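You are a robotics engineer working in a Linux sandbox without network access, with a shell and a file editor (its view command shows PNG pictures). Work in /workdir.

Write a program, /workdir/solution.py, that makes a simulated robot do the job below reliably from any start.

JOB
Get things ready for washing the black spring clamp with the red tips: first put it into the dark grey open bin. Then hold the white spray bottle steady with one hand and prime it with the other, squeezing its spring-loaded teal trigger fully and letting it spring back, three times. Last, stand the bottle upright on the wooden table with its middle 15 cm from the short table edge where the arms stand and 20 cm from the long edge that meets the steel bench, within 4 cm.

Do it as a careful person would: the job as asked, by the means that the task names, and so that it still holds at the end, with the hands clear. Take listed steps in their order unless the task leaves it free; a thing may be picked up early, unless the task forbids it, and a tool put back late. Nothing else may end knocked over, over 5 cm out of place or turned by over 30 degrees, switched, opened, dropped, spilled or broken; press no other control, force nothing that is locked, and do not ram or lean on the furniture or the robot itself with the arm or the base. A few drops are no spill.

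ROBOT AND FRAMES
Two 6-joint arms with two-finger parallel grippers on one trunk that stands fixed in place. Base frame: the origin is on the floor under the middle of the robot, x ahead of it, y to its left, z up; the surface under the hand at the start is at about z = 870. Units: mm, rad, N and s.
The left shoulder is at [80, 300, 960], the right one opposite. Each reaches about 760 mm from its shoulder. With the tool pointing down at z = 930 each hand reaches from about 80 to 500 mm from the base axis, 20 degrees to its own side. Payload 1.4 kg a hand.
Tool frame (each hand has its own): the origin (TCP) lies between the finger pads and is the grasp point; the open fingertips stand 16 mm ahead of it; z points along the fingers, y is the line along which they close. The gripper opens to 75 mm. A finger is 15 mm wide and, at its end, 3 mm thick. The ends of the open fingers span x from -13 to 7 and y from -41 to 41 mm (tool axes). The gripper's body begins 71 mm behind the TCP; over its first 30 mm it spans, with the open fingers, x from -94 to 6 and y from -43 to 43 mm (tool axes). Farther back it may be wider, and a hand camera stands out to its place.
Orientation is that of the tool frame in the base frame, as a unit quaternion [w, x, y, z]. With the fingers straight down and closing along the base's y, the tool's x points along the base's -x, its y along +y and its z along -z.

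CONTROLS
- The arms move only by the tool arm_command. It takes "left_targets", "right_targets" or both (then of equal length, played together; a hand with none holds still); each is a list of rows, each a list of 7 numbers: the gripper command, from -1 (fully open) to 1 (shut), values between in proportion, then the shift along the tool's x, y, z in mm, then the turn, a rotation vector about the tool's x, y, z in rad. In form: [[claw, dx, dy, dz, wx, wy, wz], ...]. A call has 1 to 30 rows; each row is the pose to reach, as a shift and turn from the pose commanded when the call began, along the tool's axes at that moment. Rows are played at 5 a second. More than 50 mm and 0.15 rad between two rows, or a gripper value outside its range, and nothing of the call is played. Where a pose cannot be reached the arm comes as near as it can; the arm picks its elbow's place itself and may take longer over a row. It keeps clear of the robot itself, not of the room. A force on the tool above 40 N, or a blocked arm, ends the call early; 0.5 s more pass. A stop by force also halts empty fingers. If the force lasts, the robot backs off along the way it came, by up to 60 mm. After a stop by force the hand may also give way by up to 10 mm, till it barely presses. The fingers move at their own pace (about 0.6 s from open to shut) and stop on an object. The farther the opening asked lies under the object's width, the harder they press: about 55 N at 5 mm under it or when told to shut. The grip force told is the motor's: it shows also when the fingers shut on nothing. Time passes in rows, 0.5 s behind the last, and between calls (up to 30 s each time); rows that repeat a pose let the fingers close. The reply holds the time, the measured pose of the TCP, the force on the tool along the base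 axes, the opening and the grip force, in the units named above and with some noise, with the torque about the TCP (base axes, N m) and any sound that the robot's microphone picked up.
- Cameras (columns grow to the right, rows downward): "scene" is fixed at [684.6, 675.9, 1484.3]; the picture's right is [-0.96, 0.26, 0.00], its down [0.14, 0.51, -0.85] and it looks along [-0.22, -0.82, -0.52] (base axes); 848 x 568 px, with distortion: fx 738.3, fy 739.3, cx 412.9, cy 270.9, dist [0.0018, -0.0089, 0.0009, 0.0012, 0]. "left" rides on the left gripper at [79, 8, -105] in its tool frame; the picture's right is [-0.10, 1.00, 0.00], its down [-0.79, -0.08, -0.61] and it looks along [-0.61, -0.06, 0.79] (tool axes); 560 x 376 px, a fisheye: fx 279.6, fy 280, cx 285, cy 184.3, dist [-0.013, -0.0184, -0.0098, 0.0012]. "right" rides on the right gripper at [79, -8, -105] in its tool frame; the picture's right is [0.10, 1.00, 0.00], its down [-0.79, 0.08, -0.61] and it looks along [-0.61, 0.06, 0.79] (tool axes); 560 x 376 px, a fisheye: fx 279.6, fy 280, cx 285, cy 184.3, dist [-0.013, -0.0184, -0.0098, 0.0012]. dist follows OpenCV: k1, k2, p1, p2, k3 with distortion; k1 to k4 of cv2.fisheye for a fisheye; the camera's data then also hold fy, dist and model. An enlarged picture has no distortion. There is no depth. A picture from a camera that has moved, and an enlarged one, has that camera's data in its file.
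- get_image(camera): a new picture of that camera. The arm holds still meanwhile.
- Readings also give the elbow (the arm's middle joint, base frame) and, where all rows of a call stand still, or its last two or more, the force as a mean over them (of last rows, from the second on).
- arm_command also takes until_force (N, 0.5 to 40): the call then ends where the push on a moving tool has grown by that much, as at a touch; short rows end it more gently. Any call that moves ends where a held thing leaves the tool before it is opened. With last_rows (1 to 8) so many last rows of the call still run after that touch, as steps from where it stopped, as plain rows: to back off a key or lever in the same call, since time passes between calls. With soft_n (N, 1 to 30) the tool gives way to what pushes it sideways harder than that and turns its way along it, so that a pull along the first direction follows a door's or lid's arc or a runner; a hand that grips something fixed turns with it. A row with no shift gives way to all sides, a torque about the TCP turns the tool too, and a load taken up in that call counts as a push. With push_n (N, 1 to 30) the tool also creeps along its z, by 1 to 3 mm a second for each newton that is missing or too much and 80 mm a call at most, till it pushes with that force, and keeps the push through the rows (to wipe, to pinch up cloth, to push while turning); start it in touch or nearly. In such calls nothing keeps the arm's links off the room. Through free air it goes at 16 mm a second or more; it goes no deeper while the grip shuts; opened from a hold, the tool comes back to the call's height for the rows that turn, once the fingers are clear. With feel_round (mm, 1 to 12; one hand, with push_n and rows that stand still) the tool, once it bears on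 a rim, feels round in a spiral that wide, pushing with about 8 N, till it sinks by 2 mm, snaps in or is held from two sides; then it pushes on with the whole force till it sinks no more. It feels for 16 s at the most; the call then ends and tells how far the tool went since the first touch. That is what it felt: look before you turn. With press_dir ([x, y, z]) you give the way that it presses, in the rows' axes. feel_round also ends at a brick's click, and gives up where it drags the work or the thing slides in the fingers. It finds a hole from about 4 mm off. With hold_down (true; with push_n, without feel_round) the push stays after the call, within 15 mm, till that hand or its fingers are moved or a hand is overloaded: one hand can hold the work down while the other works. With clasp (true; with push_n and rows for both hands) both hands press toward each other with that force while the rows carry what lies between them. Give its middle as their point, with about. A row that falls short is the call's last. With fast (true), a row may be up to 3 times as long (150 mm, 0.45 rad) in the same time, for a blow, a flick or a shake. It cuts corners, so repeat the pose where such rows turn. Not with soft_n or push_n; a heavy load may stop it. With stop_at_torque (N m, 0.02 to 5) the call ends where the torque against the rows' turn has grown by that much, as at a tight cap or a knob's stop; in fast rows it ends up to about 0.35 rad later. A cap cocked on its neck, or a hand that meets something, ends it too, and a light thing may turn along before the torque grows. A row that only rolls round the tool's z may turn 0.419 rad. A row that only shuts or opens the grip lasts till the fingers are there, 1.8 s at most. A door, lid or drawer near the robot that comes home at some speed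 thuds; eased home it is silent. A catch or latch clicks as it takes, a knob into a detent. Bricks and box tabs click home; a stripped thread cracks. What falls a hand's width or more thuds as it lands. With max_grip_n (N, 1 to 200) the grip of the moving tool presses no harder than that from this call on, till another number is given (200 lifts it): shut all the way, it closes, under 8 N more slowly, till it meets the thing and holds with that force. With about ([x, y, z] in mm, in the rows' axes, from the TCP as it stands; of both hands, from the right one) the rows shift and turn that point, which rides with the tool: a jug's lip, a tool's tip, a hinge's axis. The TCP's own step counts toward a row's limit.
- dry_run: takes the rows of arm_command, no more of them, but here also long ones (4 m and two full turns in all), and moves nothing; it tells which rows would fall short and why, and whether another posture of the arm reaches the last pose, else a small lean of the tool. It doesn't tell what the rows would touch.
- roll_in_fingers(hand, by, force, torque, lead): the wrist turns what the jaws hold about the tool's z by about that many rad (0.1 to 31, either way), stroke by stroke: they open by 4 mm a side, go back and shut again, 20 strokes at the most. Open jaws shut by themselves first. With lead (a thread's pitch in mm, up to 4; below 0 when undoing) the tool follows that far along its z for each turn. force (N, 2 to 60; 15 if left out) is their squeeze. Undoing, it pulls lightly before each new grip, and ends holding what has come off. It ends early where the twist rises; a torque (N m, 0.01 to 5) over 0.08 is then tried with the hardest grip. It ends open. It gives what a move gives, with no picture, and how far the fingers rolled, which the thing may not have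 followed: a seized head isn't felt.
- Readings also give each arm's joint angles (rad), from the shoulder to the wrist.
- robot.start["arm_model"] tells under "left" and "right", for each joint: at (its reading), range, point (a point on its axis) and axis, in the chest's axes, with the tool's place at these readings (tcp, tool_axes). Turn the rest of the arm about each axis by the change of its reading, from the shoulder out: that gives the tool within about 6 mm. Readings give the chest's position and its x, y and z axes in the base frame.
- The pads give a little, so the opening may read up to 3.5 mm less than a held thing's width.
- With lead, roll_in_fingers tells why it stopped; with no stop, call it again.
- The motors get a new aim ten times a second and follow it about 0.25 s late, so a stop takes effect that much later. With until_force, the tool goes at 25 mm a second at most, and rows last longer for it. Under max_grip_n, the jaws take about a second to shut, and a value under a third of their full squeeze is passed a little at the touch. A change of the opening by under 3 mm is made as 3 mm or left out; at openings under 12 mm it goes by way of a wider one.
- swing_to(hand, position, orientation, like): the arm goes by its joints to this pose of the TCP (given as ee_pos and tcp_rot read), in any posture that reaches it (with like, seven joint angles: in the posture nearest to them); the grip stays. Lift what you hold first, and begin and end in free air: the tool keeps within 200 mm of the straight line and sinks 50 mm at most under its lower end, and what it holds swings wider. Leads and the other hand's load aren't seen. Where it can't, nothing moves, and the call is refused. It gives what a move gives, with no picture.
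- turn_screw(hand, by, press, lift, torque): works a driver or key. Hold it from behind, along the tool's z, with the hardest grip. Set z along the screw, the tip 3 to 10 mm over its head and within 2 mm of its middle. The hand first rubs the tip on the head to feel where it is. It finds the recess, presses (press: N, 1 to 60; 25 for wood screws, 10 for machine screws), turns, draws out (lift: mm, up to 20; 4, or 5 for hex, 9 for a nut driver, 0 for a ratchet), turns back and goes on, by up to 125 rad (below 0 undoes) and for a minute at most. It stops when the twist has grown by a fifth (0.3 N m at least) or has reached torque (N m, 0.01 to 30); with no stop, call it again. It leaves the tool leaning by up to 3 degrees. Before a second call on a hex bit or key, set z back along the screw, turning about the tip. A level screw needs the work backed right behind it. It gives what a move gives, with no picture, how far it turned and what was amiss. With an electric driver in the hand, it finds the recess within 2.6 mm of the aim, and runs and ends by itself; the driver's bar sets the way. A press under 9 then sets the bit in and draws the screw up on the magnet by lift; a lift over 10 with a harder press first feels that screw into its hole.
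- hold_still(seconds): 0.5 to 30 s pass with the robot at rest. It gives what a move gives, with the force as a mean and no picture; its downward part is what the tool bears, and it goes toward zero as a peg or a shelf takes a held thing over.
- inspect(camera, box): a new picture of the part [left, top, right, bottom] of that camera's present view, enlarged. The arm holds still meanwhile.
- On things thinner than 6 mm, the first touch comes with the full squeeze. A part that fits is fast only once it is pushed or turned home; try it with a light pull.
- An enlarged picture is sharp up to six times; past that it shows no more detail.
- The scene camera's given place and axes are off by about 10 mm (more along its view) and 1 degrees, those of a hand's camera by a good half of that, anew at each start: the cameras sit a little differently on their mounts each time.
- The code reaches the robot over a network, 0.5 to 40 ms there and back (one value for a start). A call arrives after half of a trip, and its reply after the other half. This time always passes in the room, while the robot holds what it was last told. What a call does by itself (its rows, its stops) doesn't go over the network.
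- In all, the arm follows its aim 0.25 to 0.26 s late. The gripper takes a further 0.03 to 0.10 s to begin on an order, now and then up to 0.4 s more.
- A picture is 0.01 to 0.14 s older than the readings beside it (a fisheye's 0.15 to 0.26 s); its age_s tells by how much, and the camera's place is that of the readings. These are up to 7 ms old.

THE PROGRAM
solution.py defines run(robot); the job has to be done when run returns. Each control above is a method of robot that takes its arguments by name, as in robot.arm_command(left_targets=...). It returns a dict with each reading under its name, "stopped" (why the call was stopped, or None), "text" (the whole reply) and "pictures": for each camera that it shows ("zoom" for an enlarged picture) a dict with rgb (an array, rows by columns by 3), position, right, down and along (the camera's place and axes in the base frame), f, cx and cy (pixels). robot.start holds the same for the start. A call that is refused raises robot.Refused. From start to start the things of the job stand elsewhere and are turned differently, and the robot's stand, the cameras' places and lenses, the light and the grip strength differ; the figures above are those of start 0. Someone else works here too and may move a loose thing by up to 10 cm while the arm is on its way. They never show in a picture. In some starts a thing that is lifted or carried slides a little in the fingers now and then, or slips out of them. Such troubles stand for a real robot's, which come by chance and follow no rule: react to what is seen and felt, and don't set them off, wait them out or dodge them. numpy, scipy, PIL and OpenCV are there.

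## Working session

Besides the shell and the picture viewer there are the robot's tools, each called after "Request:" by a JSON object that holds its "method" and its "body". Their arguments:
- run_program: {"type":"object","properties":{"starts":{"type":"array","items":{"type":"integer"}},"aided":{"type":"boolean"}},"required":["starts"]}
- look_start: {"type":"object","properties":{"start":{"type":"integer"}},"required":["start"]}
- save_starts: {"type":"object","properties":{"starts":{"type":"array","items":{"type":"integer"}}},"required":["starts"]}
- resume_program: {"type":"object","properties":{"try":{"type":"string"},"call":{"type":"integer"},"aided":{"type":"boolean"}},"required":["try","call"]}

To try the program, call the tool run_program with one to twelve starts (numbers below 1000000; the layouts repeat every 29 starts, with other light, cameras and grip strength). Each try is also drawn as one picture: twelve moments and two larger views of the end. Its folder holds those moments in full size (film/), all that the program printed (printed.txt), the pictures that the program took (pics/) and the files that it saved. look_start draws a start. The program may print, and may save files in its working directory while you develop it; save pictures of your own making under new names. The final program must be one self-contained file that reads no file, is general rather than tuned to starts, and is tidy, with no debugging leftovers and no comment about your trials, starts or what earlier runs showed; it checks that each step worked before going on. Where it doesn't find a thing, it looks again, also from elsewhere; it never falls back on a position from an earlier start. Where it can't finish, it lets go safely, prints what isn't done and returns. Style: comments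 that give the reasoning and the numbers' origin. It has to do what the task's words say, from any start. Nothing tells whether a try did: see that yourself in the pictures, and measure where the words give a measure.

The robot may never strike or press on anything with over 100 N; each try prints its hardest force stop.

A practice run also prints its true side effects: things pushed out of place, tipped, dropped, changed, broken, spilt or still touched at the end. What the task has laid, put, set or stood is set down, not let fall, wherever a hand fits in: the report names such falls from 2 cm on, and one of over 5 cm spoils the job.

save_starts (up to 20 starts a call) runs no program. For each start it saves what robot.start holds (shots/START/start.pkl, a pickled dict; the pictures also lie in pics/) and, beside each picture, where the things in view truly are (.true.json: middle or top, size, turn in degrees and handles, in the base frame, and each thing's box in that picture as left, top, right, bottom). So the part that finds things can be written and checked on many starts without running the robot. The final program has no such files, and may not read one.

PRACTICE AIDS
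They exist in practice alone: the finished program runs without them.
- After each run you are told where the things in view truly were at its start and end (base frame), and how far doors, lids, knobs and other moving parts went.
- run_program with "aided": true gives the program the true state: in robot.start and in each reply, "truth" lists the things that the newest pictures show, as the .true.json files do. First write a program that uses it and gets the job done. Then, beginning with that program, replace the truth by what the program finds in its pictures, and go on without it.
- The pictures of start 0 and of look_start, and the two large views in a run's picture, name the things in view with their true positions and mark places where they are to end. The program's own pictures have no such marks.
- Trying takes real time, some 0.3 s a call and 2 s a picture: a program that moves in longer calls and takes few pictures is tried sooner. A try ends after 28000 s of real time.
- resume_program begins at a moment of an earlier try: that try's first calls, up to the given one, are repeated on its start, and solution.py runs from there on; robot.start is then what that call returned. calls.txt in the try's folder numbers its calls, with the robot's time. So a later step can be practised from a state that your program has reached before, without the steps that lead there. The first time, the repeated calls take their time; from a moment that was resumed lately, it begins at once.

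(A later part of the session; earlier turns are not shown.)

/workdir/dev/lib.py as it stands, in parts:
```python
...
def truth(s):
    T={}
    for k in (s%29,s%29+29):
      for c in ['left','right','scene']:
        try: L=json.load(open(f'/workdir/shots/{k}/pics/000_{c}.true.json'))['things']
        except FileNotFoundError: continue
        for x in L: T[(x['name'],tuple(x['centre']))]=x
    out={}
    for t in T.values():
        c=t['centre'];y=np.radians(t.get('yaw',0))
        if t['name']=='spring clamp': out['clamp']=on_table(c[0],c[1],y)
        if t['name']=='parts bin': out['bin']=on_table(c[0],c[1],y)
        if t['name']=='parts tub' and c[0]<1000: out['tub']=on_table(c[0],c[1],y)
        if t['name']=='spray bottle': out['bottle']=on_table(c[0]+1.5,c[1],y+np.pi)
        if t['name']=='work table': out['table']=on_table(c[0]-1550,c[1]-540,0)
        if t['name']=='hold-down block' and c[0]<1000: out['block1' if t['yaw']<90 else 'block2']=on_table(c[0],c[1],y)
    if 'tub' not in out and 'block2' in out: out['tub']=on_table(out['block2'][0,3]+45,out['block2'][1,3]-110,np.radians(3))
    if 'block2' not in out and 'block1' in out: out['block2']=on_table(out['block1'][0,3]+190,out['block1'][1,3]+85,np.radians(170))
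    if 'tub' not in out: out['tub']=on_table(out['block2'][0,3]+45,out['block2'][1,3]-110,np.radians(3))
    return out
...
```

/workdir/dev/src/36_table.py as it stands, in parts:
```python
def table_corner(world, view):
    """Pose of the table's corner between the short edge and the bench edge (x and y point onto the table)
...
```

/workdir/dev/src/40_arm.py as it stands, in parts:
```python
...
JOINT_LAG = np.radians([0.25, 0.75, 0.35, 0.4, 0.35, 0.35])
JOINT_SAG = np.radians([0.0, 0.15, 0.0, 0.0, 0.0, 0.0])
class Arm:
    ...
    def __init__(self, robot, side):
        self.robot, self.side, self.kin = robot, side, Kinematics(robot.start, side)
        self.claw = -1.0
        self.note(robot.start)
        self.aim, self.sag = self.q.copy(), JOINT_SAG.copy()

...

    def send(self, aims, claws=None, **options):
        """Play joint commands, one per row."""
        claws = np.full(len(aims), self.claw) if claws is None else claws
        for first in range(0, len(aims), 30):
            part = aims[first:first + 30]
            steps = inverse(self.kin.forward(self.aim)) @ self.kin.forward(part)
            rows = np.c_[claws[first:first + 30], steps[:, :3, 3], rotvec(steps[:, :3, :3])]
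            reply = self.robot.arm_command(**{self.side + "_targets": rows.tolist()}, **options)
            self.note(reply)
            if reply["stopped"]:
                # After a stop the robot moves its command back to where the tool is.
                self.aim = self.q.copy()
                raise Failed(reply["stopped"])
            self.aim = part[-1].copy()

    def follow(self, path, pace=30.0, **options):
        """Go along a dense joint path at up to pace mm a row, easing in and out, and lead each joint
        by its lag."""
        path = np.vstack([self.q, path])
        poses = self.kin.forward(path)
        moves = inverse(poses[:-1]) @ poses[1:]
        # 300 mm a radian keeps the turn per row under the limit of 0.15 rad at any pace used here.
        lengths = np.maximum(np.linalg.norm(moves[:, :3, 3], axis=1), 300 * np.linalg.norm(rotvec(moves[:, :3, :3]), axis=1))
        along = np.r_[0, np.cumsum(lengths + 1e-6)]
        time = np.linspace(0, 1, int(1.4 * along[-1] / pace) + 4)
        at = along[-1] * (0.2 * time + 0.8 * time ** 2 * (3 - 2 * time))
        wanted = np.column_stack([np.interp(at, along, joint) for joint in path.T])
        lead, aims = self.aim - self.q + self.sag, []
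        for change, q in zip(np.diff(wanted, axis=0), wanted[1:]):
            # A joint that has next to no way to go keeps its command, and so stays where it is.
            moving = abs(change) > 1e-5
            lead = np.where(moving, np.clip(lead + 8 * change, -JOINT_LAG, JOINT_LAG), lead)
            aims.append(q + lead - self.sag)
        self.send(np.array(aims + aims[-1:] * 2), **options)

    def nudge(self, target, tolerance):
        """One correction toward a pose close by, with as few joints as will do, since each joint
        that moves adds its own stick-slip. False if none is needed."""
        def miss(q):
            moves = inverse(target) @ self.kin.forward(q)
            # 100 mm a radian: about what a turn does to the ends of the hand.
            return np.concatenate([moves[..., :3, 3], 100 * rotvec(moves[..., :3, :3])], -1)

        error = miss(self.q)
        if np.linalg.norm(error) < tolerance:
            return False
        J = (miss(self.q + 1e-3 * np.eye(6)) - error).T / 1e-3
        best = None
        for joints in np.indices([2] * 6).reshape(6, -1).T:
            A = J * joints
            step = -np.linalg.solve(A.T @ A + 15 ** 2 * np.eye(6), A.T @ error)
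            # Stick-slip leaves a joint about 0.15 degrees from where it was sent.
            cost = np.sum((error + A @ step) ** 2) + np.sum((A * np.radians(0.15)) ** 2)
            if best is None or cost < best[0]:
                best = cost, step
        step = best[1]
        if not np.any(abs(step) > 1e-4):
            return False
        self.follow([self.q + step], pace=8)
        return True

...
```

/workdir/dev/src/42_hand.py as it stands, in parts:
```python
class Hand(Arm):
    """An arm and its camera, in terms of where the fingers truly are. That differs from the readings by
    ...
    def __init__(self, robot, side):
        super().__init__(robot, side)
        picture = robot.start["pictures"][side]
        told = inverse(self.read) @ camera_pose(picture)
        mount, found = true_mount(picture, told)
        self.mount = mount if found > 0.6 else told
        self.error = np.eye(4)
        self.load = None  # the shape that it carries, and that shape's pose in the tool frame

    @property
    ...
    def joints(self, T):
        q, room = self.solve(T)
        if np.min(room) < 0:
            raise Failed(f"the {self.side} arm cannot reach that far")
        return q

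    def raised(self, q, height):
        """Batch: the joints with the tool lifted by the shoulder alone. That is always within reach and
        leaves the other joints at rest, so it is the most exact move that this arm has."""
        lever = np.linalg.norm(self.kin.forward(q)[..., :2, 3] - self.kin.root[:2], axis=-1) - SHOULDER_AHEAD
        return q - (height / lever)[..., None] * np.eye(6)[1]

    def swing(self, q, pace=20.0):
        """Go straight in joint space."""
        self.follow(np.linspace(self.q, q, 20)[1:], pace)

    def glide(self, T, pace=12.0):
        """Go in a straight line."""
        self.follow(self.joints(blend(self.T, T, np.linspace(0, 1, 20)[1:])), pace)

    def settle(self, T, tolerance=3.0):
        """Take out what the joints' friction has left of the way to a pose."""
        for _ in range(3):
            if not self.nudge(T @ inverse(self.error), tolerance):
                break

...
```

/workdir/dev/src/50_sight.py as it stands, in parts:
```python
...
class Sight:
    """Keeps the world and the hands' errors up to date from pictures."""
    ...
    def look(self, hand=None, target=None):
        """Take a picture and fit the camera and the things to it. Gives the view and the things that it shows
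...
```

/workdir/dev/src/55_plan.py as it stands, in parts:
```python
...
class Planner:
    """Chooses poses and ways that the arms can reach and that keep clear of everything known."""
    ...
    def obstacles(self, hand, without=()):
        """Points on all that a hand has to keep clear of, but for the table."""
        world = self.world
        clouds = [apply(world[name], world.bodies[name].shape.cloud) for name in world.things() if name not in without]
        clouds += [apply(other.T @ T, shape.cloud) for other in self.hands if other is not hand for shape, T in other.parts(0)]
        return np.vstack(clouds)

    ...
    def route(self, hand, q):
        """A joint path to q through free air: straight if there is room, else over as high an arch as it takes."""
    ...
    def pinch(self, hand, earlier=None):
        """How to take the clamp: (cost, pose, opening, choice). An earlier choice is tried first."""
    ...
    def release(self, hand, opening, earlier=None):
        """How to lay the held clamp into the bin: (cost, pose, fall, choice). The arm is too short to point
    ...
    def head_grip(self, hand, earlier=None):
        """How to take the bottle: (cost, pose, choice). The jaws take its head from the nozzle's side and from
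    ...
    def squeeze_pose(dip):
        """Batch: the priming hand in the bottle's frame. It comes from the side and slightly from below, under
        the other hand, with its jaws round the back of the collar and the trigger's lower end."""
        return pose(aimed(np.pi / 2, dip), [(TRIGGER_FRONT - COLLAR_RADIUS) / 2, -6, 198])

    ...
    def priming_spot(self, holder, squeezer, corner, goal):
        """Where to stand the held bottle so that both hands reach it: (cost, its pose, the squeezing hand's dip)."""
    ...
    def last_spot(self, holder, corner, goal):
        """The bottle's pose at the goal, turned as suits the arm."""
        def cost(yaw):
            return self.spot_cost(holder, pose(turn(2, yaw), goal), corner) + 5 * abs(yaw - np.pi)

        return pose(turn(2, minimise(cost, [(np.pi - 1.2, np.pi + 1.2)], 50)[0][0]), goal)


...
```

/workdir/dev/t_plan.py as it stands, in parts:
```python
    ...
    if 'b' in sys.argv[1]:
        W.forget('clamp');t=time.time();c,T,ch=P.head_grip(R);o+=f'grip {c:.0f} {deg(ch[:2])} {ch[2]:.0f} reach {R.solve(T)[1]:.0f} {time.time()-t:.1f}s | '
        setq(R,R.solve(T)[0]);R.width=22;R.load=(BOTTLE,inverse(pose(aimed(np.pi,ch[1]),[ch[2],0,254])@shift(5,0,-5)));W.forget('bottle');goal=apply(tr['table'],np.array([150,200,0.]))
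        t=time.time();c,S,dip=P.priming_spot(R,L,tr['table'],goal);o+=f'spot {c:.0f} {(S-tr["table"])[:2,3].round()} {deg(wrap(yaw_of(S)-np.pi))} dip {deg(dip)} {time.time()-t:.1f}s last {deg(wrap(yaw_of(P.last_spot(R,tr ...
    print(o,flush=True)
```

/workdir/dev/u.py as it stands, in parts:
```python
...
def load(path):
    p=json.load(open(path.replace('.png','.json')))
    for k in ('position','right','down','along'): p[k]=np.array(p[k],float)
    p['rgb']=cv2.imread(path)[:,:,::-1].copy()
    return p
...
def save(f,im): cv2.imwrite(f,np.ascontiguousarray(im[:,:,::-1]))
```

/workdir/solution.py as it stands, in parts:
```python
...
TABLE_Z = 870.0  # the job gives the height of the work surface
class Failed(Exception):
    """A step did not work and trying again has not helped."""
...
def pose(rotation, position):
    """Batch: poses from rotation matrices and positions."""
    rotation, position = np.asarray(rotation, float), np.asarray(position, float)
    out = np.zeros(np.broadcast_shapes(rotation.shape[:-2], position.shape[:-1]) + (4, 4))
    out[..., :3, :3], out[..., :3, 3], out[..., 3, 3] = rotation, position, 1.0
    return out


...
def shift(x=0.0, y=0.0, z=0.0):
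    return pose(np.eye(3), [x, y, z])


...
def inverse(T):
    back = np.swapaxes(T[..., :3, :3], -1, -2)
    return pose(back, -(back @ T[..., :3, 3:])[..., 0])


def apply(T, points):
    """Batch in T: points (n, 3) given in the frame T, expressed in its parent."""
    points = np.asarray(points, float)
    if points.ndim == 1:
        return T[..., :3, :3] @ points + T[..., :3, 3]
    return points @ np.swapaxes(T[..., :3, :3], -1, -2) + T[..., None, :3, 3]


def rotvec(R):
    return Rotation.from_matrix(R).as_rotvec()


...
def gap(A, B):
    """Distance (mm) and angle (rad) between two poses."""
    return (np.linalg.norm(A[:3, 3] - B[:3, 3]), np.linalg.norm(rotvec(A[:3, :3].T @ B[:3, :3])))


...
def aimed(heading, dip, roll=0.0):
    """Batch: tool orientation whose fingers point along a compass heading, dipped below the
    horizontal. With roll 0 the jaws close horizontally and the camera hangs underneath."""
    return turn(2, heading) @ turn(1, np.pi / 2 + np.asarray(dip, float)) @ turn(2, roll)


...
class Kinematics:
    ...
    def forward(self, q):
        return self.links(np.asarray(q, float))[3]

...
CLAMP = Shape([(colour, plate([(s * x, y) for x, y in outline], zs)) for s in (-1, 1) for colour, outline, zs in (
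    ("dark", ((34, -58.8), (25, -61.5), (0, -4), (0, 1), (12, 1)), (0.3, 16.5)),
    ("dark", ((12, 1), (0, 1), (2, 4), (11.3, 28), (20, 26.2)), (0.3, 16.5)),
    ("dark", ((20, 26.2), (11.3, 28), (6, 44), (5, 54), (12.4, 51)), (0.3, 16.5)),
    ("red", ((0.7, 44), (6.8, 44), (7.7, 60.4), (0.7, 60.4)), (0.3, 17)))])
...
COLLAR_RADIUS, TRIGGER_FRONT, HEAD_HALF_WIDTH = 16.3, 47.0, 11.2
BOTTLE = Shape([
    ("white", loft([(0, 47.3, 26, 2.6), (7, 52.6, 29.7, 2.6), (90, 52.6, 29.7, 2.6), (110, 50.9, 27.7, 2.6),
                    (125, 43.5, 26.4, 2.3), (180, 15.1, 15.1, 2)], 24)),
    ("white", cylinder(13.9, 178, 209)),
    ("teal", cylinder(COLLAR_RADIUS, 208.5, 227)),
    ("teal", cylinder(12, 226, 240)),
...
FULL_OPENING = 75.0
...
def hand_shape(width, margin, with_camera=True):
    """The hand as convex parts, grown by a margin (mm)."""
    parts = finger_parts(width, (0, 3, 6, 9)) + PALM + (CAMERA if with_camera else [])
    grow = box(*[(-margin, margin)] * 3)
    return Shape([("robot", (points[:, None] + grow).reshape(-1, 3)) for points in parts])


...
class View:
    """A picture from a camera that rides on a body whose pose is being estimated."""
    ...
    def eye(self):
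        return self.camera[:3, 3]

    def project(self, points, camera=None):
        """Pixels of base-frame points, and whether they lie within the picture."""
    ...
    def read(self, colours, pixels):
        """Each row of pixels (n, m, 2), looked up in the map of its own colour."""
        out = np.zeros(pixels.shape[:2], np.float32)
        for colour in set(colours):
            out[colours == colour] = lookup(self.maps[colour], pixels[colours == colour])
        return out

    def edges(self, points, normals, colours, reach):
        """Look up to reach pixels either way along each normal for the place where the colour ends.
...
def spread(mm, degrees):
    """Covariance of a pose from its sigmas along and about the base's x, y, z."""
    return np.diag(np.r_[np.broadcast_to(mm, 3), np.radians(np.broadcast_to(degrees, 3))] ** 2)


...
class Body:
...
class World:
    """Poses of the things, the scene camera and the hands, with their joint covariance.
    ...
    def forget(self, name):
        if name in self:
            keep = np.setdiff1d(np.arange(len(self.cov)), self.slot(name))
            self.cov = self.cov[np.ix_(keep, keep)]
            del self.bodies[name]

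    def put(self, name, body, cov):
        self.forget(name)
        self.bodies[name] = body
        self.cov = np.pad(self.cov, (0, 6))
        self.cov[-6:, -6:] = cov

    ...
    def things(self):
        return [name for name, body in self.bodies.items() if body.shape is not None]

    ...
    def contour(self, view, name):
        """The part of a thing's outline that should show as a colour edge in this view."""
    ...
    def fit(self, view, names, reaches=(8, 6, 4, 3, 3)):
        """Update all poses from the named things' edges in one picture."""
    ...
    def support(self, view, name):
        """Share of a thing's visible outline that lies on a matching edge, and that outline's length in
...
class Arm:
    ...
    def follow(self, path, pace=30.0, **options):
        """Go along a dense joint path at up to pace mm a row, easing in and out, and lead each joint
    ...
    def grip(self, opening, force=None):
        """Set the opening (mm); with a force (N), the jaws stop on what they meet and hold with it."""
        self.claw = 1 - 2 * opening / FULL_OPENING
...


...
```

```bash
cd /workdir
cat > dev/src/60_job.py <<'E'


# ---------------------------------------------------------------- the job
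GOAL = np.array([150.0, 200.0, 0.0])  # from the table's short edge and from its bench edge
STROKES = 3
TRIES = 4


def lookout(x, y, heading=0.0):
    """A hand's pose 16 cm over the near end of the table, from where its camera overlooks it."""
    return pose(aimed(heading, 1.3), [x, y, TABLE_Z + 160])


class Job:
    def __init__(self, robot):
        self.robot = robot
        self.hands = self.left, self.right = Hand(robot, "left"), Hand(robot, "right")
        self.sight = Sight(robot, self.hands)
        self.world = self.sight.world
        self.plan = Planner(self.world, self.hands)
        self.corner = None

    def travel(self, hand, T):
        hand.follow(self.plan.route(hand, hand.joints(T)), 22.0 if hand.load else 32.0)

    def park(self, hand):
        self.travel(hand, lookout(410, hand.kin.root[1]))

    def survey(self):
        self.sight.look()
        for hand in self.hands:
            hand.swing(hand.raised(hand.q, 80))
        self.right.grip(0)  # shut jaws hide less
        for y, heading in ((-230, 0.1), (-150, 0.1), (-330, 0.0)):
            self.travel(self.right, lookout(410, y, heading))
            view, shown = self.sight.look(self.right)
            corner, clarity = table_corner(self.world, view)
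            if shown and clarity > 0.45:
                self.corner = corner
                break
        self.park(self.right)
        self.travel(self.left, pose(aimed(-0.15, 1.13), [500, 240, TABLE_Z + 190]))
        self.sight.look(self.left)

    def see(self, hand, name):
        if name not in self.sight.look(hand, name)[1]:
            raise Failed(f"the {name} is not where it was")

    def clear_pose(self, hand, T, width, wanted):
        """T, raised till the hand has the wanted clearance."""
        poses = hand.poses(hand.raised(hand.joints(T), np.arange(0, 200, 10)))
        room = self.plan.room(poses, width, self.plan.obstacles(hand))
        return poses[np.argmax(np.minimum(room, wanted))]

    def pick_clamp(self):
        hand, plan, stage = self.left, self.plan.pinch(self.left), 0
        for _ in range(6):
            cost, T, opening, _ = plan
            if cost > FEASIBLE:
                raise Failed("the clamp lies where the hand cannot take it")
            if stage == 0:
                over = self.clear_pose(hand, shift(z=50) @ T @ shift(z=-60), opening, 28)
            else:
                over = hand.poses(hand.raised(hand.joints(T), 35))
            self.travel(hand, over)
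            hand.grip(opening)
            self.see(hand, "clamp")
            plan = self.plan.pinch(hand, plan)
            distance, angle = gap(T, plan[1])
            stage = stage + 1 if distance < 25 and angle < 0.25 and plan[2] == opening and plan[0] < FEASIBLE else 0
            if stage == 2:
                break
        else:
            raise Failed("the clamp does not keep still")
        T = plan[1]
        over = hand.poses(hand.raised(hand.joints(T), 25))
        hand.glide(over)
        hand.settle(over)
        hand.swing(np.r_[hand.q[0], hand.joints(T)[1], hand.q[2:]], 8)
        hand.settle(T)
        hand.grip(0, 15)
        hand.grip(0, 40)
        if hand.width < 4:
            raise Failed("the jaws have missed the clamp")
        hand.load = CLAMP, inverse(hand.T) @ self.world["clamp"]
        self.world.forget("clamp")
        hand.swing(hand.raised(hand.q, 70), 12)

    def lay_clamp(self):
        hand = self.left
        self.sight.look_at_load(hand)
        opening = hand.width + 12
        plan = self.plan.release(hand, opening)
        for height in (115, 90):
            self.travel(hand, hand.poses(hand.raised(hand.joints(plan[1]), height)))
            self.sight.look_at_load(hand)
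            self.see(hand, "bin")
            plan = self.plan.release(hand, opening, plan)
        T = plan[1]
        over = hand.poses(hand.raised(hand.joints(T), 85))
        self.travel(hand, over)
        hand.settle(over)
        hand.swing(np.r_[hand.q[0], hand.joints(T)[1], hand.q[2:]], 10)
        hand.settle(T)
        hand.grip(opening)
        hand.load = None
        hand.swing(hand.raised(hand.q, 110), 12)

    def take_bottle(self):
        hand = self.right
        plan = self.plan.head_grip(hand)
        hand.grip(FULL_OPENING)
        for _ in range(4):
            cost, T, _ = plan
            if cost > FEASIBLE:
                raise Failed("the bottle stands where the hand cannot take it")
            self.travel(hand, T @ shift(z=-STAND_OFF - 40))
            self.see(hand, "bottle")
            plan = self.plan.head_grip(hand, plan)
            if gap(T, plan[1])[0] < 25:
                break
        hand.glide(plan[1] @ shift(z=-30))
        self.see(hand, "bottle")
        T = self.plan.head_grip(hand, plan)[1]
        hand.glide(T)
        hand.settle(T)
        hand.grip(0, 10)
        hand.grip(0, 200)
        if abs(hand.width - 2 * HEAD_HALF_WIDTH) > 6:
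            raise Failed("the jaws have missed the bottle's head")
        hand.load = BOTTLE, inverse(hand.T) @ self.world["bottle"]
        self.world.forget("bottle")
        self.sight.look_at_load(hand)

    def carry_bottle(self, spot):
        hand = self.right
        T = spot @ inverse(hand.load[1])
        hand.glide(shift(z=LIFT) @ hand.T, 6)
        hand.glide(shift(z=LIFT) @ T, 14)
        hand.glide(T, 5)

    def prime(self, dip):
        hand, holder = self.left, self.right
        self.world.put("bottle", Body(holder.T @ holder.load[1], BOTTLE), spread((6, 6, 1), (1.5, 1.5, 3)))
        load, holder.load = holder.load, None
        hand.grip(FULL_OPENING)
        self.travel(hand, self.world["bottle"] @ self.plan.squeeze_pose(dip) @ shift(z=-STAND_OFF))
        self.see(hand, "bottle")
        hand.glide(self.world["bottle"] @ self.plan.squeeze_pose(dip) @ shift(z=-28))
        self.see(hand, "bottle")
        T = self.world["bottle"] @ self.plan.squeeze_pose(dip)
        hand.glide(T, 8)
        hand.settle(T)
        for force in (5, 15, 45):
            hand.grip(0, force)
            hand.grip(FULL_OPENING)
        hand.glide(T @ shift(z=-STAND_OFF))
        self.park(hand)
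        self.world.forget("bottle")
        holder.load = load

    def let_go_of_bottle(self):
        hand = self.right
        self.world.put("bottle", Body(hand.T @ hand.load[1], BOTTLE), spread((6, 6, 1), (1.5, 1.5, 3)))
        hand.load = None
        hand.grip(FULL_OPENING)
        hand.glide(hand.T @ shift(z=-STAND_OFF - 40))
        self.park(hand)


def run(robot):
    job = Job(robot)
    job.survey()
    job.pick_clamp()
    job.lay_clamp()
    job.park(job.left)
    job.take_bottle()
    goal = apply(job.corner, GOAL)
    cost, spot, dip = job.plan.priming_spot(job.right, job.left, job.corner, goal)
    job.carry_bottle(spot)
    job.prime(dip)
    job.carry_bottle(job.plan.last_spot(job.right, job.corner, goal))
    job.let_go_of_bottle()
    job.sight.look(target="bottle")
E
cat >> dev/src/50_sight.py <<'E'

    def look_at_load(self, hand):
        """Fit the pose of what a hand carries, which may have slid in the fingers. Gives the share of its
        outline that was found."""
        shape, held = hand.load
        world, fingers = World(), Body(hand.T)
        world.put("hand", fingers, spread(0.1, 0.05))
        world.put("load", Body(hand.T @ held, shape), spread(4, 5))
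        world.screens = [(hand_shape(round(hand.width), 1, False), fingers, np.eye(4))]
        view = View(self.robot.get_image(camera=hand.side)["pictures"][hand.side], fingers, hand.mount)
        world.fit(view, ["load"], (20, 16, 12, 9, 6, 4, 3, 3))
        share, count = world.support(view, "load")
        if share > 0.5:
            hand.load = shape, inverse(fingers.T) @ world["load"]
        return share
E
cat > dev/x_debug.py <<'E'

# ---- dev-only logging
import pickle,traceback,time as _time
from PIL import Image as _Im
_log=open('log.txt','w');_n=[0];_last=[None]
def L(*a): print(*a,file=_log,flush=True)
def _f(T): return '[%.0f %.0f %.0f|%s]'%(*T[:3,3],' '.join('%.0f'%v for v in np.degrees(Rotation.from_matrix(T[:3,:3]).as_euler('ZYX'))))
def _d(A,B): return '%s %s'%((B[:3,3]-A[:3,3]).round(1),np.degrees(rotvec(B[:3,:3]@A[:3,:3].T)).round(1))
def _overlay(W,view,tag):
    sc=1.5 if view.rgb.shape[1]<700 else 1
    im=cv2.resize(view.picture['rgb'],None,fx=sc,fy=sc,interpolation=cv2.INTER_CUBIC).copy()
    for n in W.things():
        X,N,C=W.contour(view,n)
        if not len(X): continue
        o,h,px=view.edges(X,N,C,4);uv=view.project(X)[0]
        for p,g in zip(uv,(h>0)&(abs(o)<np.maximum(1.5*px,2))): cv2.circle(im,tuple(((p+.5)*sc*8-4).astype(int)),7,(0,255,0) if g else (255,0,255),-1,cv2.LINE_AA,3)
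    if sc>1: im=im[::-1,::-1].copy()
    _n[0]+=1;cv2.putText(im,'%d %s'%(_n[0],tag),(5,22),0,.8,(255,255,0),2);_Im.fromarray(im).save('ov%02d.jpg'%_n[0],quality=85);return _n[0]
def _wrap(cls,name,after=None,before=None):
    f=getattr(cls,name)
    def g(self,*a,**k):
        b=before(self,*a,**k) if before else None
        r=f(self,*a,**k)
        if after: after(self,r,b,*a,**k)
        return r
    setattr(cls,name,g)
_fit=World.fit
def _fit2(self,view,*a,**k): _last[0]=(self,view);return _fit(self,view,*a,**k)
World.fit=_fit2
def _look(s,r,b,hand=None,target=None):
    v,sh=r;W=s.world;n=_overlay(W,v,hand.side if hand else 'scene')
    L(' look',n,hand.side if hand else 'scene',target,' '.join('%s%s %.0f/%d'%(k[:2],'' if k in sh else '?',100*x[0],x[1]) for k in W.things() for x in [W.support(v,k)] if x[1]),('err '+_d(hand.read,hand.T)) if hand else '',_f(W[target]) if target in W else '')
    for k in W.things():
        if k not in b or gap(b[k],W[k])[0]>8: L('   NEW',k,_f(W[k]))
_wrap(Sight,'look',_look,lambda s,*a,**k:{n:s.world[n] for n in s.world.things()})
_wrap(Sight,'look_at_load',lambda s,r,b,h:L(' load',_overlay(*_last[0],'load'),r if not isinstance(r,float) else round(r,2),_d(h.T@b,h.T@h.load[1]),'w',h.width,_f(h.T@h.load[1])),lambda s,h:h.load[1])
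_wrap(Arm,'follow',lambda s,r,b,path,*a,**k:L('  ',s.side[0],'#%d'%_calls[0],'move %.0f'%gap(b,s.read)[0],_f(s.T),'miss',_d(s.kin.forward(np.array(path[-1])),s.read),'F',np.round(_reply[0][s.side+'_force']),'w',s.width),lambda s,*a,**k:s.read)
_wrap(Arm,'grip',lambda s,r,b,*a,**k:L('  ',s.side[0],'#%d'%_calls[0],'grip',np.round(a),'w',s.width,'gf',_reply[0][s.side+'_grip_force'],'shift',_d(b,s.read),_reply[0].get('sound') or ''),lambda s,*a,**k:s.read)
_wrap(Planner,'pinch',lambda s,r,b,*a:L(' pinch %.0f'%r[0],_f(r[1]),r[3][:2],np.degrees(r[3][2]).round()))
_wrap(Planner,'release',lambda s,r,b,*a:L(' release %.0f fall %.0f'%(r[0],r[2]),_f(r[1]),r[3][:3].round(),np.degrees(r[3][3:]).round()))
_wrap(Planner,'head_grip',lambda s,r,b,*a:L(' head %.0f'%r[0],_f(r[1]),r[2].round(2)))
_wrap(Planner,'priming_spot',lambda s,r,b,*a:L(' spot %.0f'%r[0],_f(r[1]),round(r[2],2)))
for _m in [m for m in vars(Job) if m[0]!='_' and m not in('travel','see','clear_pose') and callable(vars(Job)[m])]:
    _wrap(Job,_m,None,lambda s,*a,_m=_m,**k:L(_m.upper()))
_calls=[0];_reply=[None]
class _Robot:
    def __init__(s,r): s._r=r
    def __getattr__(s,n):
        f=getattr(s._r,n)
        if not callable(f) or n=='Refused': return f
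        def g(**k):
            r=f(**k);_calls[0]+=1
            if 'left_force' in r: _reply[0]=r
            if r.get('stopped'): L('   STOPPED',r['stopped'])
            for line in r.get('text','').splitlines():
                if 'sound' in line or 'heard' in line or 'short' in line: L('   TEXT',line[:200])
            for t in r.get('truth') or []:
                if t['name'] in('spring clamp','spray bottle','spray bottle trigger','parts bin'): L('     truth',{k:v for k,v in t.items() if k not in('box','size','handles')})
            return r
        return g
_run=run
def run(robot):
    try: _run(_Robot(robot))
    except Exception: L(traceback.format_exc()[-900:]);print('EXC',traceback.format_exc()[-200:])
    L('cpu %.0f'%_time.process_time())
E
cat > dev/build.sh <<'E'
#!/bin/bash
# build.sh [extra files...]: solution.py = sources + extras + debug wrapper; "final" = sources only
cd /workdir
if [ "$1" = final ]; then cat dev/src/[0-9]*.py > solution.py; else cat dev/src/[0-9]*.py "$@" dev/x_debug.py > solution.py; fi
python3 -c "import ast;ast.parse(open('solution.py').read());exec(open('solution.py').read().replace(\"open('log.txt'\",\"open('/tmp/log.txt'\"))" && echo built
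E
chmod +x dev/build.sh; dev/build.sh
```

```text
built
```

Request:
{"method": "run_program", "body": {"starts": [3]}}

```text
start 3: the program ran to its end; ended at 161 s after 70 calls; force stops 0; side effects: none; picture: runs/012_start3/film.png
truly, at the start (base frame, mm): spring clamp middle [691.0, 270.0, 879.0], turned 80.0 degrees; parts bin middle [563.0, 101.0, 910.0], turned -136.0 degrees; spray bottle middle [668.0, -120.0, 1005.0], turned 0.0 degrees; spray bottle trigger middle [631.0, -120.0, 1095.0], turned to -0.0 degrees (shut 0.0, open 20.0); work table middle [2000.0, 140.0, 435.0], turned 0.0 degrees; hold-down block middle [560.0, 275.0, 900.0], turned 10.0 degrees; routing jig middle [570.0, 555.0, 895.0], turned -2.0 degrees; hold-down block middle [750.0, 360.0, 900.0], turned 170.0 degrees; parts tub middle [795.0, 250.0, 895.0], turned 3.0 degrees; hex key middle [819.0, -336.0, 872.0], turned 0.0 degrees; wood screw middle [812.0, -235.0, 873.0], turned 30.0 degrees; hex nut middle [820.0, -270.0, 874.0], turned 20.0 degrees; hex nut middle [817.0, -200.0, 874.0], turned 0.0 degrees; wood screw middle [825.0, -360.0, 873.0], turned 4.0 degrees
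truly, at the end (base frame, mm): spring clamp middle [579.0, 88.0, 883.0], turned 137.0 degrees; parts bin middle [563.0, 101.0, 910.0], turned -136.0 degrees; spray bottle middle [575.0, -191.0, 1005.0], turned 1.0 degrees; spray bottle trigger middle [538.0, -191.0, 1095.0], turned to -0.0 degrees (shut 0.0, open 20.0); work table middle [2000.0, 140.0, 435.0], turned 0.0 degrees; hold-down block middle [560.0, 275.0, 900.0], turned 10.0 degrees; routing jig middle [570.0, 555.0, 895.0], turned -2.0 degrees; hold-down block middle [750.0, 360.0, 900.0], turned 170.0 degrees; parts tub middle [799.0, 249.0, 895.0], turned 0.0 degrees; hex key middle [819.0, -336.0, 872.0], turned 0.0 degrees; wood screw middle [812.0, -235.0, 873.0], turned 30.0 degrees; hex nut middle [820.0, -270.0, 874.0], turned 20.0 degrees; hex nut middle [817.0, -200.0, 874.0], turned 0.0 degrees; wood screw middle [825.0, -360.0, 873.0], turned 4.0 degrees
truly, parts that move: spray bottle trigger turns from 0 (shut) to 20 (open) degrees: -0 at the start, -0 to 20 on the way, -0 at the end
```

```bash
cd /workdir; cat runs/012_start3/printed.txt; cat runs/012_start3/log.txt
```

```text
SURVEY
 look 1 scene None bo 92/283 bi 98/202 tu 98/206 bl 98/95 bl 89/99 cl 87/142  
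   NEW bottle [660 -136 870|179 -0 0]
   NEW bin [551 90 870|45 -0 -0]
   NEW tub [784 241 870|3 0 0]
   NEW block1 [547 265 870|10 0 0]
   NEW block2 [738 352 870|170 0 -0]
   NEW clamp [679 260 870|80 -0 -0]
   l #2 move 84 [406 300 971|-180 15 -180] miss [ 0.8 -1.   2.3] [-0.1 -0.3  0. ] F [4. 1. 1.] w 75.0
   r #3 move 80 [406 -299 966|-179 14 -180] miss [-0.9  0.4 -1.4] [0.1 0.5 0.2] F [-1. -0. -2.] w 75.0
   r #4 grip [0] w 0.0 gf 40.3 shift [1.8 0.3 2.8] [-0.1 -0.9 -0. ] 
   r #5 move 90 [409 -231 1027|-174 15 -180] miss [-1.1 -1.1 -2.7] [-0.1  0.5 -0.2] F [-3. -1. -3.] w 0.0
 look 2 right None bo 100/42 bi 98/237 tu 91/79 bl 79/36 bl 100/35 err [ -8.8 -10.6  -2.3] [-0.6  2.4  2.3] 
   NEW bottle [667 -124 870|179 -0 0]
   NEW bin [557 101 870|45 -0 -0]
   NEW tub [791 253 870|3 0 -0]
   NEW block1 [554 276 870|10 0 0]
   NEW block2 [744 363 870|170 -0 -0]
   NEW clamp [686 272 870|80 -0 -0]
PARK
   r #7 move 61 [411 -300 1029|-180 16 -180] miss [ 1.3 -0.1 -0.8] [-0.1 -0.3  0.3] F [1. 2. 0.] w 0.0
   l #8 move 142 [500 240 1059|171 25 180] miss [ 0.   0.3 -1. ] [ 0.2  0.3 -0.2] F [-4.  1. -2.] w 75.0
 look 3 left None bo 86/228 bi 96/374 tu 93/140 bl 99/128 bl 100/77 cl 88/155 err [-5.2  0.5  2.3] [ 3.  -1.2 -1.2] 
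PICK_CLAMP
 pinch 5 [660 278 888|157 42 -176] (3, -1) [ 1. -3. 48.]
   l #10 move 160 [625 300 986|157 42 -176] miss [0.3 1.8 3.7] [ 0.1 -0.3  0.3] F [-3. -0.  1.] w 75.0
   l #11 grip [62] w 62.0 gf 0.0 shift [0.9 0.4 0.2] [ 0.2 -0.2 -0.4] 
 look 4 left clamp bo 85/233 bi 98/278 tu 90/215 bl 97/43 bl 88/136 cl 96/205 err [-4.6 -1.7 -0.7] [ 3.4 -1.5 -0.4] [688 272 870|80 -0 -0]
 pinch 5 [659 278 888|157 41 -176] (3, -1) [ 0. -3. 49.]
   l #13 move 76 [663 280 919|155 44 -178] miss [ 0.8  1.6 -3.3] [0.4 0.2 0.2] F [3. 1. 1.] w 62.0
   l #14 grip [62] w 62.0 gf 0.1 shift [ 0.  -0.1 -0.2] [0. 0. 0.] 
 look 5 left clamp bo 69/170 bi 99/136 tu 75/189 bl? 100/23 bl 72/130 cl 96/154 err [-3.2  1.5 -1.6] [ 3.3 -1.4 -0.2] [688 272 870|80 -0 -0]
 pinch 5 [659 279 888|156 41 -176] (3, -1) [ 0. -3. 49.]
   l #16 move 9 [660 278 912|156 43 -177] miss [-1.5 -0.6 -0.8] [-0.1  0.4  0. ] F [-4.  1.  0.] w 62.0
   l #17 move 25 [657 277 887|157 40 -175] miss [-1.  -1.1  0.7] [-0.   0.2 -0.1] F [-6. -1.  0.] w 62.0
   l #18 move 4 [660 279 887|156 41 -176] miss [ 0.5  0.2 -1. ] [ 0.1 -0.   0.1] F [ 0. -0.  1.] w 62.0
   l #19 grip [ 0 15] w 45.0 gf 13.3 shift [ 2.4  1.  -0.6] [ 0.1 -0.5  0.1] 
   l #20 grip [ 0 40] w 42.8 gf 34.8 shift [-0.5  0.1  0.7] [-0.   0.3 -0. ] 
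   l #21 move 54 [662 280 941|154 45 -180] miss [ -4.   -0.3 -16.3] [0.1 2.3 0.3] F [ 3.  0. -2.] w 42.6
LAY_CLAMP
 load 6 0.66 [3.9 1.2 0.3] [ 5.   0.6 -0.3] w 42.6 [694 273 926|80 -6 -3]
 release 12 fall 16 [542 75 913|-135 30 -168] [-2. -4.  2.] [ 43.  58. -20.]
   l #23 move 249 [536 76 1021|-129 32 -155] miss [-3.3  0.4 -6.6] [ 0.5  1.2 -0.2] F [ 2. -1. -1.] w 42.6
 load 7 0.85 [-0.7  1.7 -0.2] [4.3 3.3 0.6] w 42.6 [558 96 999|143 6 10]
 look 8 left bin bo 78/138 bi 99/169 tu 72/54 bl 97/94 bl 91/57 err [-4.8 -4.4  2.3] [ 3.1 -0.8 -0.3] [559 98 870|45 0 -0]
 release 12 fall 17 [547 67 915|-139 28 -162] [ -1. -16.   2.] [ 28.  57. -31.]
   l #26 move 27 [544 68 1001|-134 31 -152] miss [-3.   0.7 -3.6] [ 0.4  0.6 -0.1] F [-1.  0.  1.] w 42.6
 load 9 0.78 [-1.4 -3.5  3.6] [-4.6 -4.4 -2.9] w 42.6 [567 80 982|133 15 12]
 look 10 left bin bo 82/294 bi 96/140 tu? 58/12 bl 82/95 bl 95/41 err [-5.4 -6.4  1.5] [ 3.2 -1.3 -0.5] [560 99 870|44 0 -0]
 release 12 fall 16 [549 70 910|-136 29 -168] [ -1. -13.   2.] [ 42.  59. -20.]
   l #29 move 11 [548 70 991|-132 31 -159] miss [-2.4  0.3 -4.4] [ 0.3  0.9 -0.1] F [-6.  4. -3.] w 42.6
   l #30 move 3 [550 69 993|-131 31 -158] miss [-0.2 -0.5 -2.7] [-0.   0.4 -0. ] F [-0.  1. -0.] w 42.6
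   l #31 move 79 [550 70 914|-136 29 -168] miss [ 0.8 -0.2  0.5] [ 0.3 -0.2 -0. ] F [-6.  3. -1.] w 42.6
   l #32 move 3 [552 70 911|-136 30 -168] miss [ 2.5 -0.3  1.2] [-0.  -0.6  0.2] F [-4.  2. -0.] w 42.6
   l #33 grip [55.] w 54.6 gf 0.0 shift [-0.9  0.2 -1.1] [0.2 0.2 0. ] 
   l #34 move 105 [548 70 1015|-130 32 -155] miss [-1.2 -0.7 -5.2] [-0.   0.7 -0.1] F [ 5. -3.  1.] w 54.6
PARK
   l #35 move 264 [411 300 1030|180 16 -180] miss [0.9 0.5 0.3] [-0.1 -0.2 -0.2] F [ 4. -1.  1.] w 54.6
TAKE_BOTTLE
 head 3 [665 -122 1121|-179 72 -180] [-0.    0.31  0.  ]
   r #36 grip [75.] w 74.5 gf 0.0 shift [ 0.1 -0.4  1.1] [ 0.1 -0.3 -0.1] 
   r #37 move 267 [570 -124 1155|179 73 178] miss [-0.1 -1.1  3.8] [ 0.6 -0.5  0.2] F [-0. -1.  0.] w 74.5
 look 11 right bottle bo 66/226 tu 88/50 err [  1.3  -7.8 -12.7] [-3.7  2.   1.5] [669 -124 870|-179 -0 0]
 head 3 [663 -124 1121|-179 71 -180] [0.   0.32 0.  ]
   r #39 move 64 [634 -125 1131|180 71 179] miss [-1.  -0.4  0.4] [ 0.3  0.  -0.1] F [-6. -2. -3.] w 74.5
 look 12 right bottle bo 73/215 tu? 95/19 err [  2.7  -4.8 -12.3] [-3.4  2.3  2. ] [668 -125 870|-180 -0 0]
 head 2 [662 -125 1121|-180 70 -180] [-0.    0.34  0.  ]
   r #41 move 29 [662 -123 1121|-179 70 180] miss [-0.1  1.6 -0.1] [0.  0.  0.2] F [-7. -2. -4.] w 74.5
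   r #42 grip [ 0 10] w 24.1 gf 9.5 shift [ 0.7 -1.4 -0.1] [ 0.1  0.  -0.1] 
   r #43 grip [  0 200] w 23.9 gf 58.7 shift [0. 0. 0.] [0. 0. 0.] 
 load 13 0.91 [1.5 0.3 0.6] [ 0.  -0.5  0.5] w 23.9 [670 -125 871|-179 1 -0]
 spot 2 [534 -158 870|-169 0 0] -0.28
CARRY_BOTTLE
   r #45 move 4 [664 -124 1123|-178 68 -179] miss [  2.2   1.3 -17.5] [-0.6  1.9  0.1] F [-7. -2. -5.] w 23.9
   r #46 move 141 [528 -159 1123|-168 67 -179] miss [ -0.1  -0.2 -16.7] [-1.   2.4  0.1] F [ 5.  3. -2.] w 23.9
   r #47 move 7 [522 -160 1122|-169 69 -180] miss [-6.6 -1.2  1.5] [-0.3  1.   0.1] F [-1. -1.  2.] w 23.9
PRIME
   l #48 grip [75.] w 74.6 gf 0.1 shift [-1.1  0.1  0. ] [0.1 0.1 0. ] 
   l #50 move 416 [496 -100 1053|-83 74 -4] miss [-2.1 -0.3 -0.6] [ 0.  -0.  -0.4] F [0. 1. 2.] w 74.6
 look 14 left bottle bo 76/155 err [-1.4 -3.5  2.7] [-1.7 -2.9  2.7] [522 -156 871|-171 -1 1]
   l #52 move 17 [504 -122 1060|-86 74 -5] miss [-1.5  0.4 -1.5] [ 0.4  0.3 -0. ] F [-5.  2.  1.] w 74.6
 look 15 left bottle bo 70/150 err [-1.5 -4.9  3.1] [-2.2 -2.5  3.4] [522 -156 871|-173 -1 1]
   l #54 move 27 [509 -148 1069|-89 74 -6] miss [-1.5  0.2  0. ] [ 0.3  0.4 -0.3] F [-4.  2.  0.] w 74.6
   l #55 grip [0 5] w 60.8 gf 6.7 shift [ 1.9 -0.2 -2.1] [0.1 0.4 0.4] 
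   l #56 grip [75.] w 74.8 gf 0.0 shift [-0.9 -0.6 -0.1] [-0.1 -0.1 -0. ] 
   TEXT heard: click
   l #57 grip [ 0 15] w 53.0 gf 9.7 shift [ 4.   1.1 -0.6] [ 0.  -0.6  0.8] 
   l #58 grip [75.] w 75.0 gf 0.1 shift [-5.3 -2.9  0.1] [ 0.   0.2 -1.1] 
   TEXT heard: click
   l #59 grip [ 0 45] w 49.1 gf 41.2 shift [ 6.4  2.  -0.4] [-0.1  0.2  1.6] 
   l #60 grip [75.] w 75.0 gf 0.0 shift [-6.2 -2.7  0.1] [ 0.   0.2 -1.5] 
   l #61 move 63 [503 -91 1050|-88 74 -6] miss [ 0.6  0.5 -1.8] [0.3 0.4 0.1] F [ 4. -3. -1.] w 75.0
PARK
   l #63 move 403 [409 302 1032|180 15 179] miss [-0.5  2.5  1.9] [ 0.5  0.2 -0.1] F [-1.  2.  0.] w 75.0
CARRY_BOTTLE
   r #64 move 2 [521 -158 1123|-168 66 -179] miss [ -0.2   1.9 -18.5] [-0.7  2.3  0.2] F [-3. -2. -7.] w 23.9
   r #65 move 74 [581 -201 1123|178 67 177] miss [ -5.2   9.9 -17.3] [1.2 3.2 1.8] F [-6.  0. -4.] w 23.9
   r #66 move 5 [578 -205 1121|178 69 176] miss [-8.6  6.6  1.4] [1.3 1.1 1.6] F [-1.  1.  1.] w 23.9
LET_GO_OF_BOTTLE
   r #67 grip [75.] w 74.9 gf 0.2 shift [ 5.  -8.5  6.3] [-0.9 -1.8 -1.7] 
   r #68 move 104 [487 -212 1166|177 71 177] miss [-2.1  1.2  4.6] [ 0.5 -0.5  0.1] F [3. 0. 3.] w 74.9
PARK
   r #69 move 178 [410 -300 1029|-180 15 180] miss [-0.1  0.2 -1.5] [0.1 0.4 0.5] F [-3.  0. -1.] w 74.9
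 look 16 scene bottle bi 99/307 tu 99/205 bl 97/95 bl 91/109 bo 82/269  [576 -196 871|180 -0 0]
cpu 20
```

View /workdir/runs/012_start3/film.png

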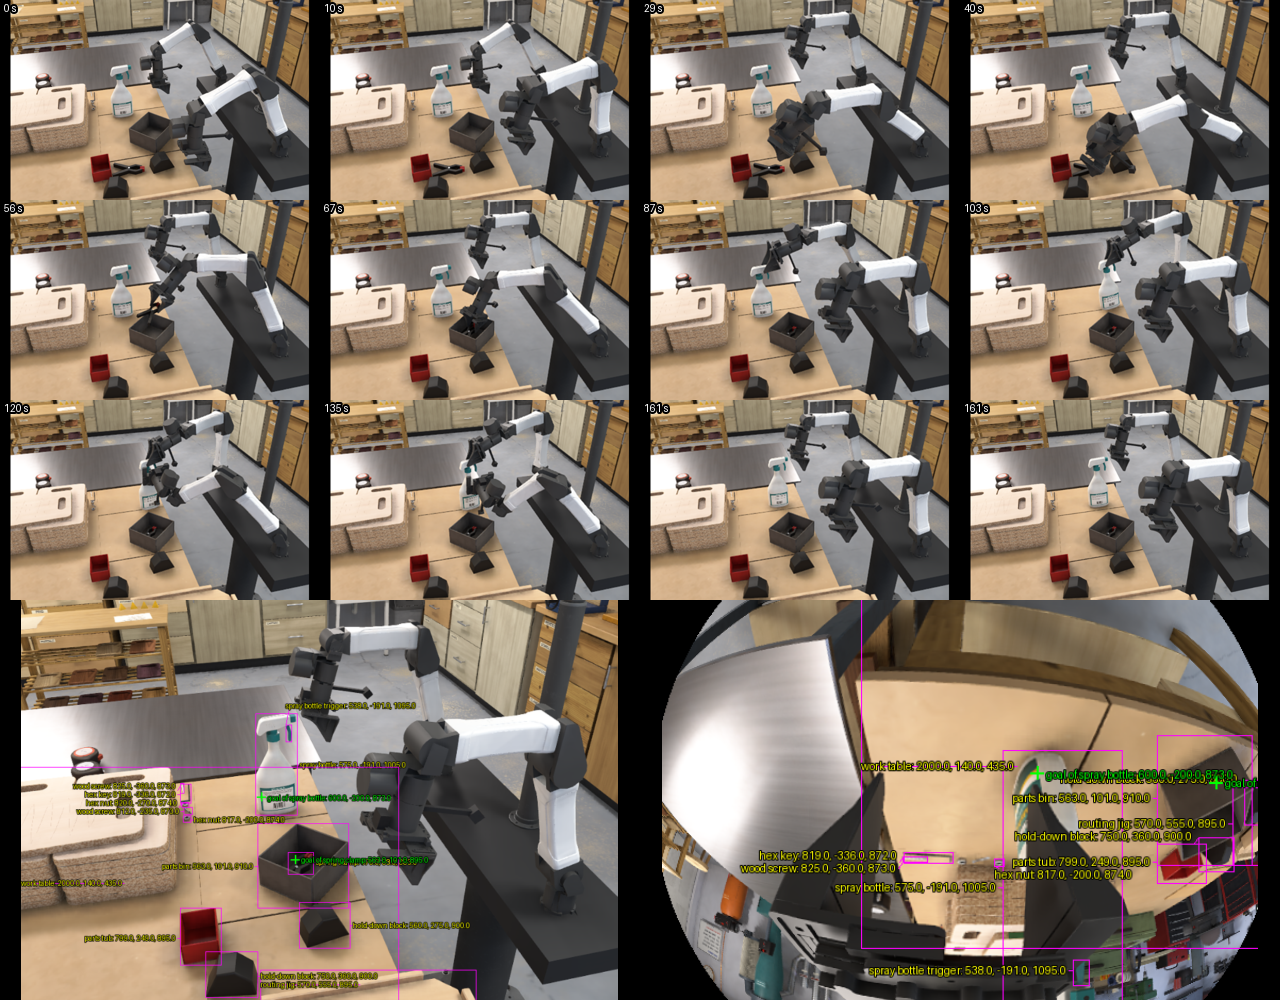

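```bash
cd /workdir
python3 - <<'E'
p='/workdir/dev/src/40_arm.py';s=open(p).read()
a=s.index('        lead, aims = self.aim - self.q + self.sag, []');b=s.index('    def nudge')
s=s[:a]+'''        lead = np.clip(self.aim - self.q + self.sag, -JOINT_LAG, JOINT_LAG)
        # What else lies between command and joint fades out on the way. A joint that has no way to go
        # keeps its command, and so stays where it is.
        rest, moving, aims = self.aim - self.q + self.sag - lead, np.ptp(path, axis=0) > 1e-4, []
        for change, q, share in zip(np.diff(wanted, axis=0), wanted[1:], time[1:]):
            lead = np.clip(lead + 8 * change, -JOINT_LAG, JOINT_LAG)
            aims.append(q + lead - self.sag + rest * (1 - share * moving))
        self.send(np.array(aims + aims[-1:] * 2))
        if self.load:
            # A load bends the soft joints: the bottle by some 2 cm. The miss tells how far.
            self.sag[1:] += 0.7 * (self.q - path[-1])[1:]

'''+s[b:]
s=s.replace("def follow(self, path, pace=30.0, **options):","def follow(self, path, pace):")
s=s.replace("        self.claw = -1.0\n","        self.claw = -1.0\n        self.load = None  # the shape that it carries, and that shape's pose in the tool frame\n")
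s=s.replace('''    def send(self, aims, claws=None, **options):
        """Play joint commands, one per row."""
        claws = np.full(len(aims), self.claw) if claws is None else claws
''','''    def send(self, aims, **options):
        """Play joint commands, one per row."""
''').replace("np.c_[claws[first:first + 30], steps","np.c_[np.full(len(part), self.claw), steps")
s=s.replace('''            self.aim = part[-1].copy()
''','''            self.aim = part[-1].copy()
            if self.load and self.width < 3:
                raise Failed(f"the {self.side} hand has lost its load")

    def unload(self):
        self.load, self.sag = None, JOINT_SAG.copy()
''')
open(p,'w').write(s)
p='/workdir/dev/src/42_hand.py';s=open(p).read()
s=s.replace("        self.load = None  # the shape that it carries, and that shape's pose in the tool frame\n","")
open(p,'w').write(s)
p='/workdir/dev/src/60_job.py';s=open(p).read()
s=s.replace('''        hand.grip(opening)
        hand.load = None
''','''        hand.unload()
        hand.grip(opening)
''')
s=s.replace('''        hand.glide(shift(z=LIFT) @ hand.T, 6)
        hand.glide(shift(z=LIFT) @ T, 14)
        hand.glide(T, 5)
''','''        lifted = shift(z=LIFT) @ hand.T
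        for _ in range(4):
            hand.glide(lifted, 6)
            if lifted[2, 3] - hand.T[2, 3] < 4:
                break
        self.sight.look()
        hand.glide(shift(z=LIFT) @ T, 14)
        self.sight.look()
        self.sight.look_at_load(hand)
        T = spot @ inverse(hand.load[1])
        hand.settle(shift(z=LIFT) @ T)
        hand.glide(shift(z=6) @ T, 5)
        self.sight.look()
        load = hand.load
        hand.unload()
        hand.glide(T, 2)
        hand.load = load
        self.sight.look()
''').replace("for force in (5, 15, 45):","for force in (45, 45, 45):")
open(p,'w').write(s)
p='/workdir/dev/x_debug.py';s=open(p).read()
s=s.replace("_reply[0].get('sound') or ''),lambda s,*a,**k:s.read)","'R',_reply[0]['right_ee_pos']),lambda s,*a,**k:s.read)")
s=s.replace("L('   TEXT',line[:200])","L('   TEXT',line[:200],{k:v for k,v in r.items() if 'click' in str(v) and k!='text'})")
s=s.replace("if t['name'] in('spring clamp','spray bottle','spray bottle trigger','parts bin'): L('     truth',{k:v for k,v in t.items() if k not in('box','size','handles')})","if t['name'] in('spring clamp','spray bottle'): L('     truth',t['name'],[v for k,v in t.items() if k in('centre','yaw','tilt')])")
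open(p,'w').write(s)
E
cat > dev/x_fall.py <<'E'

def _rel(self,hand,opening,earlier=None):
    bin_,held=self.world['bin'],hand.load[1]
    corners,middle=apply(held,np.vstack(CLAMP.corners)),apply(held,CLAMP.middle)
    R=aimed(np.radians(-1),np.radians(DIP));place=bin_[:3,3]-R@middle;place[2]=TABLE_Z+3+HEIGHT-(R[2]@corners.T).min()
    T=pose(R,place);return 0,T,apply(T,middle)[2]-TABLE_Z-11.5,np.zeros(6)
Planner.release=_rel
DIP,HEIGHT=50,40
E
dev/build.sh dev/x_fall.py
```

```text
built
```

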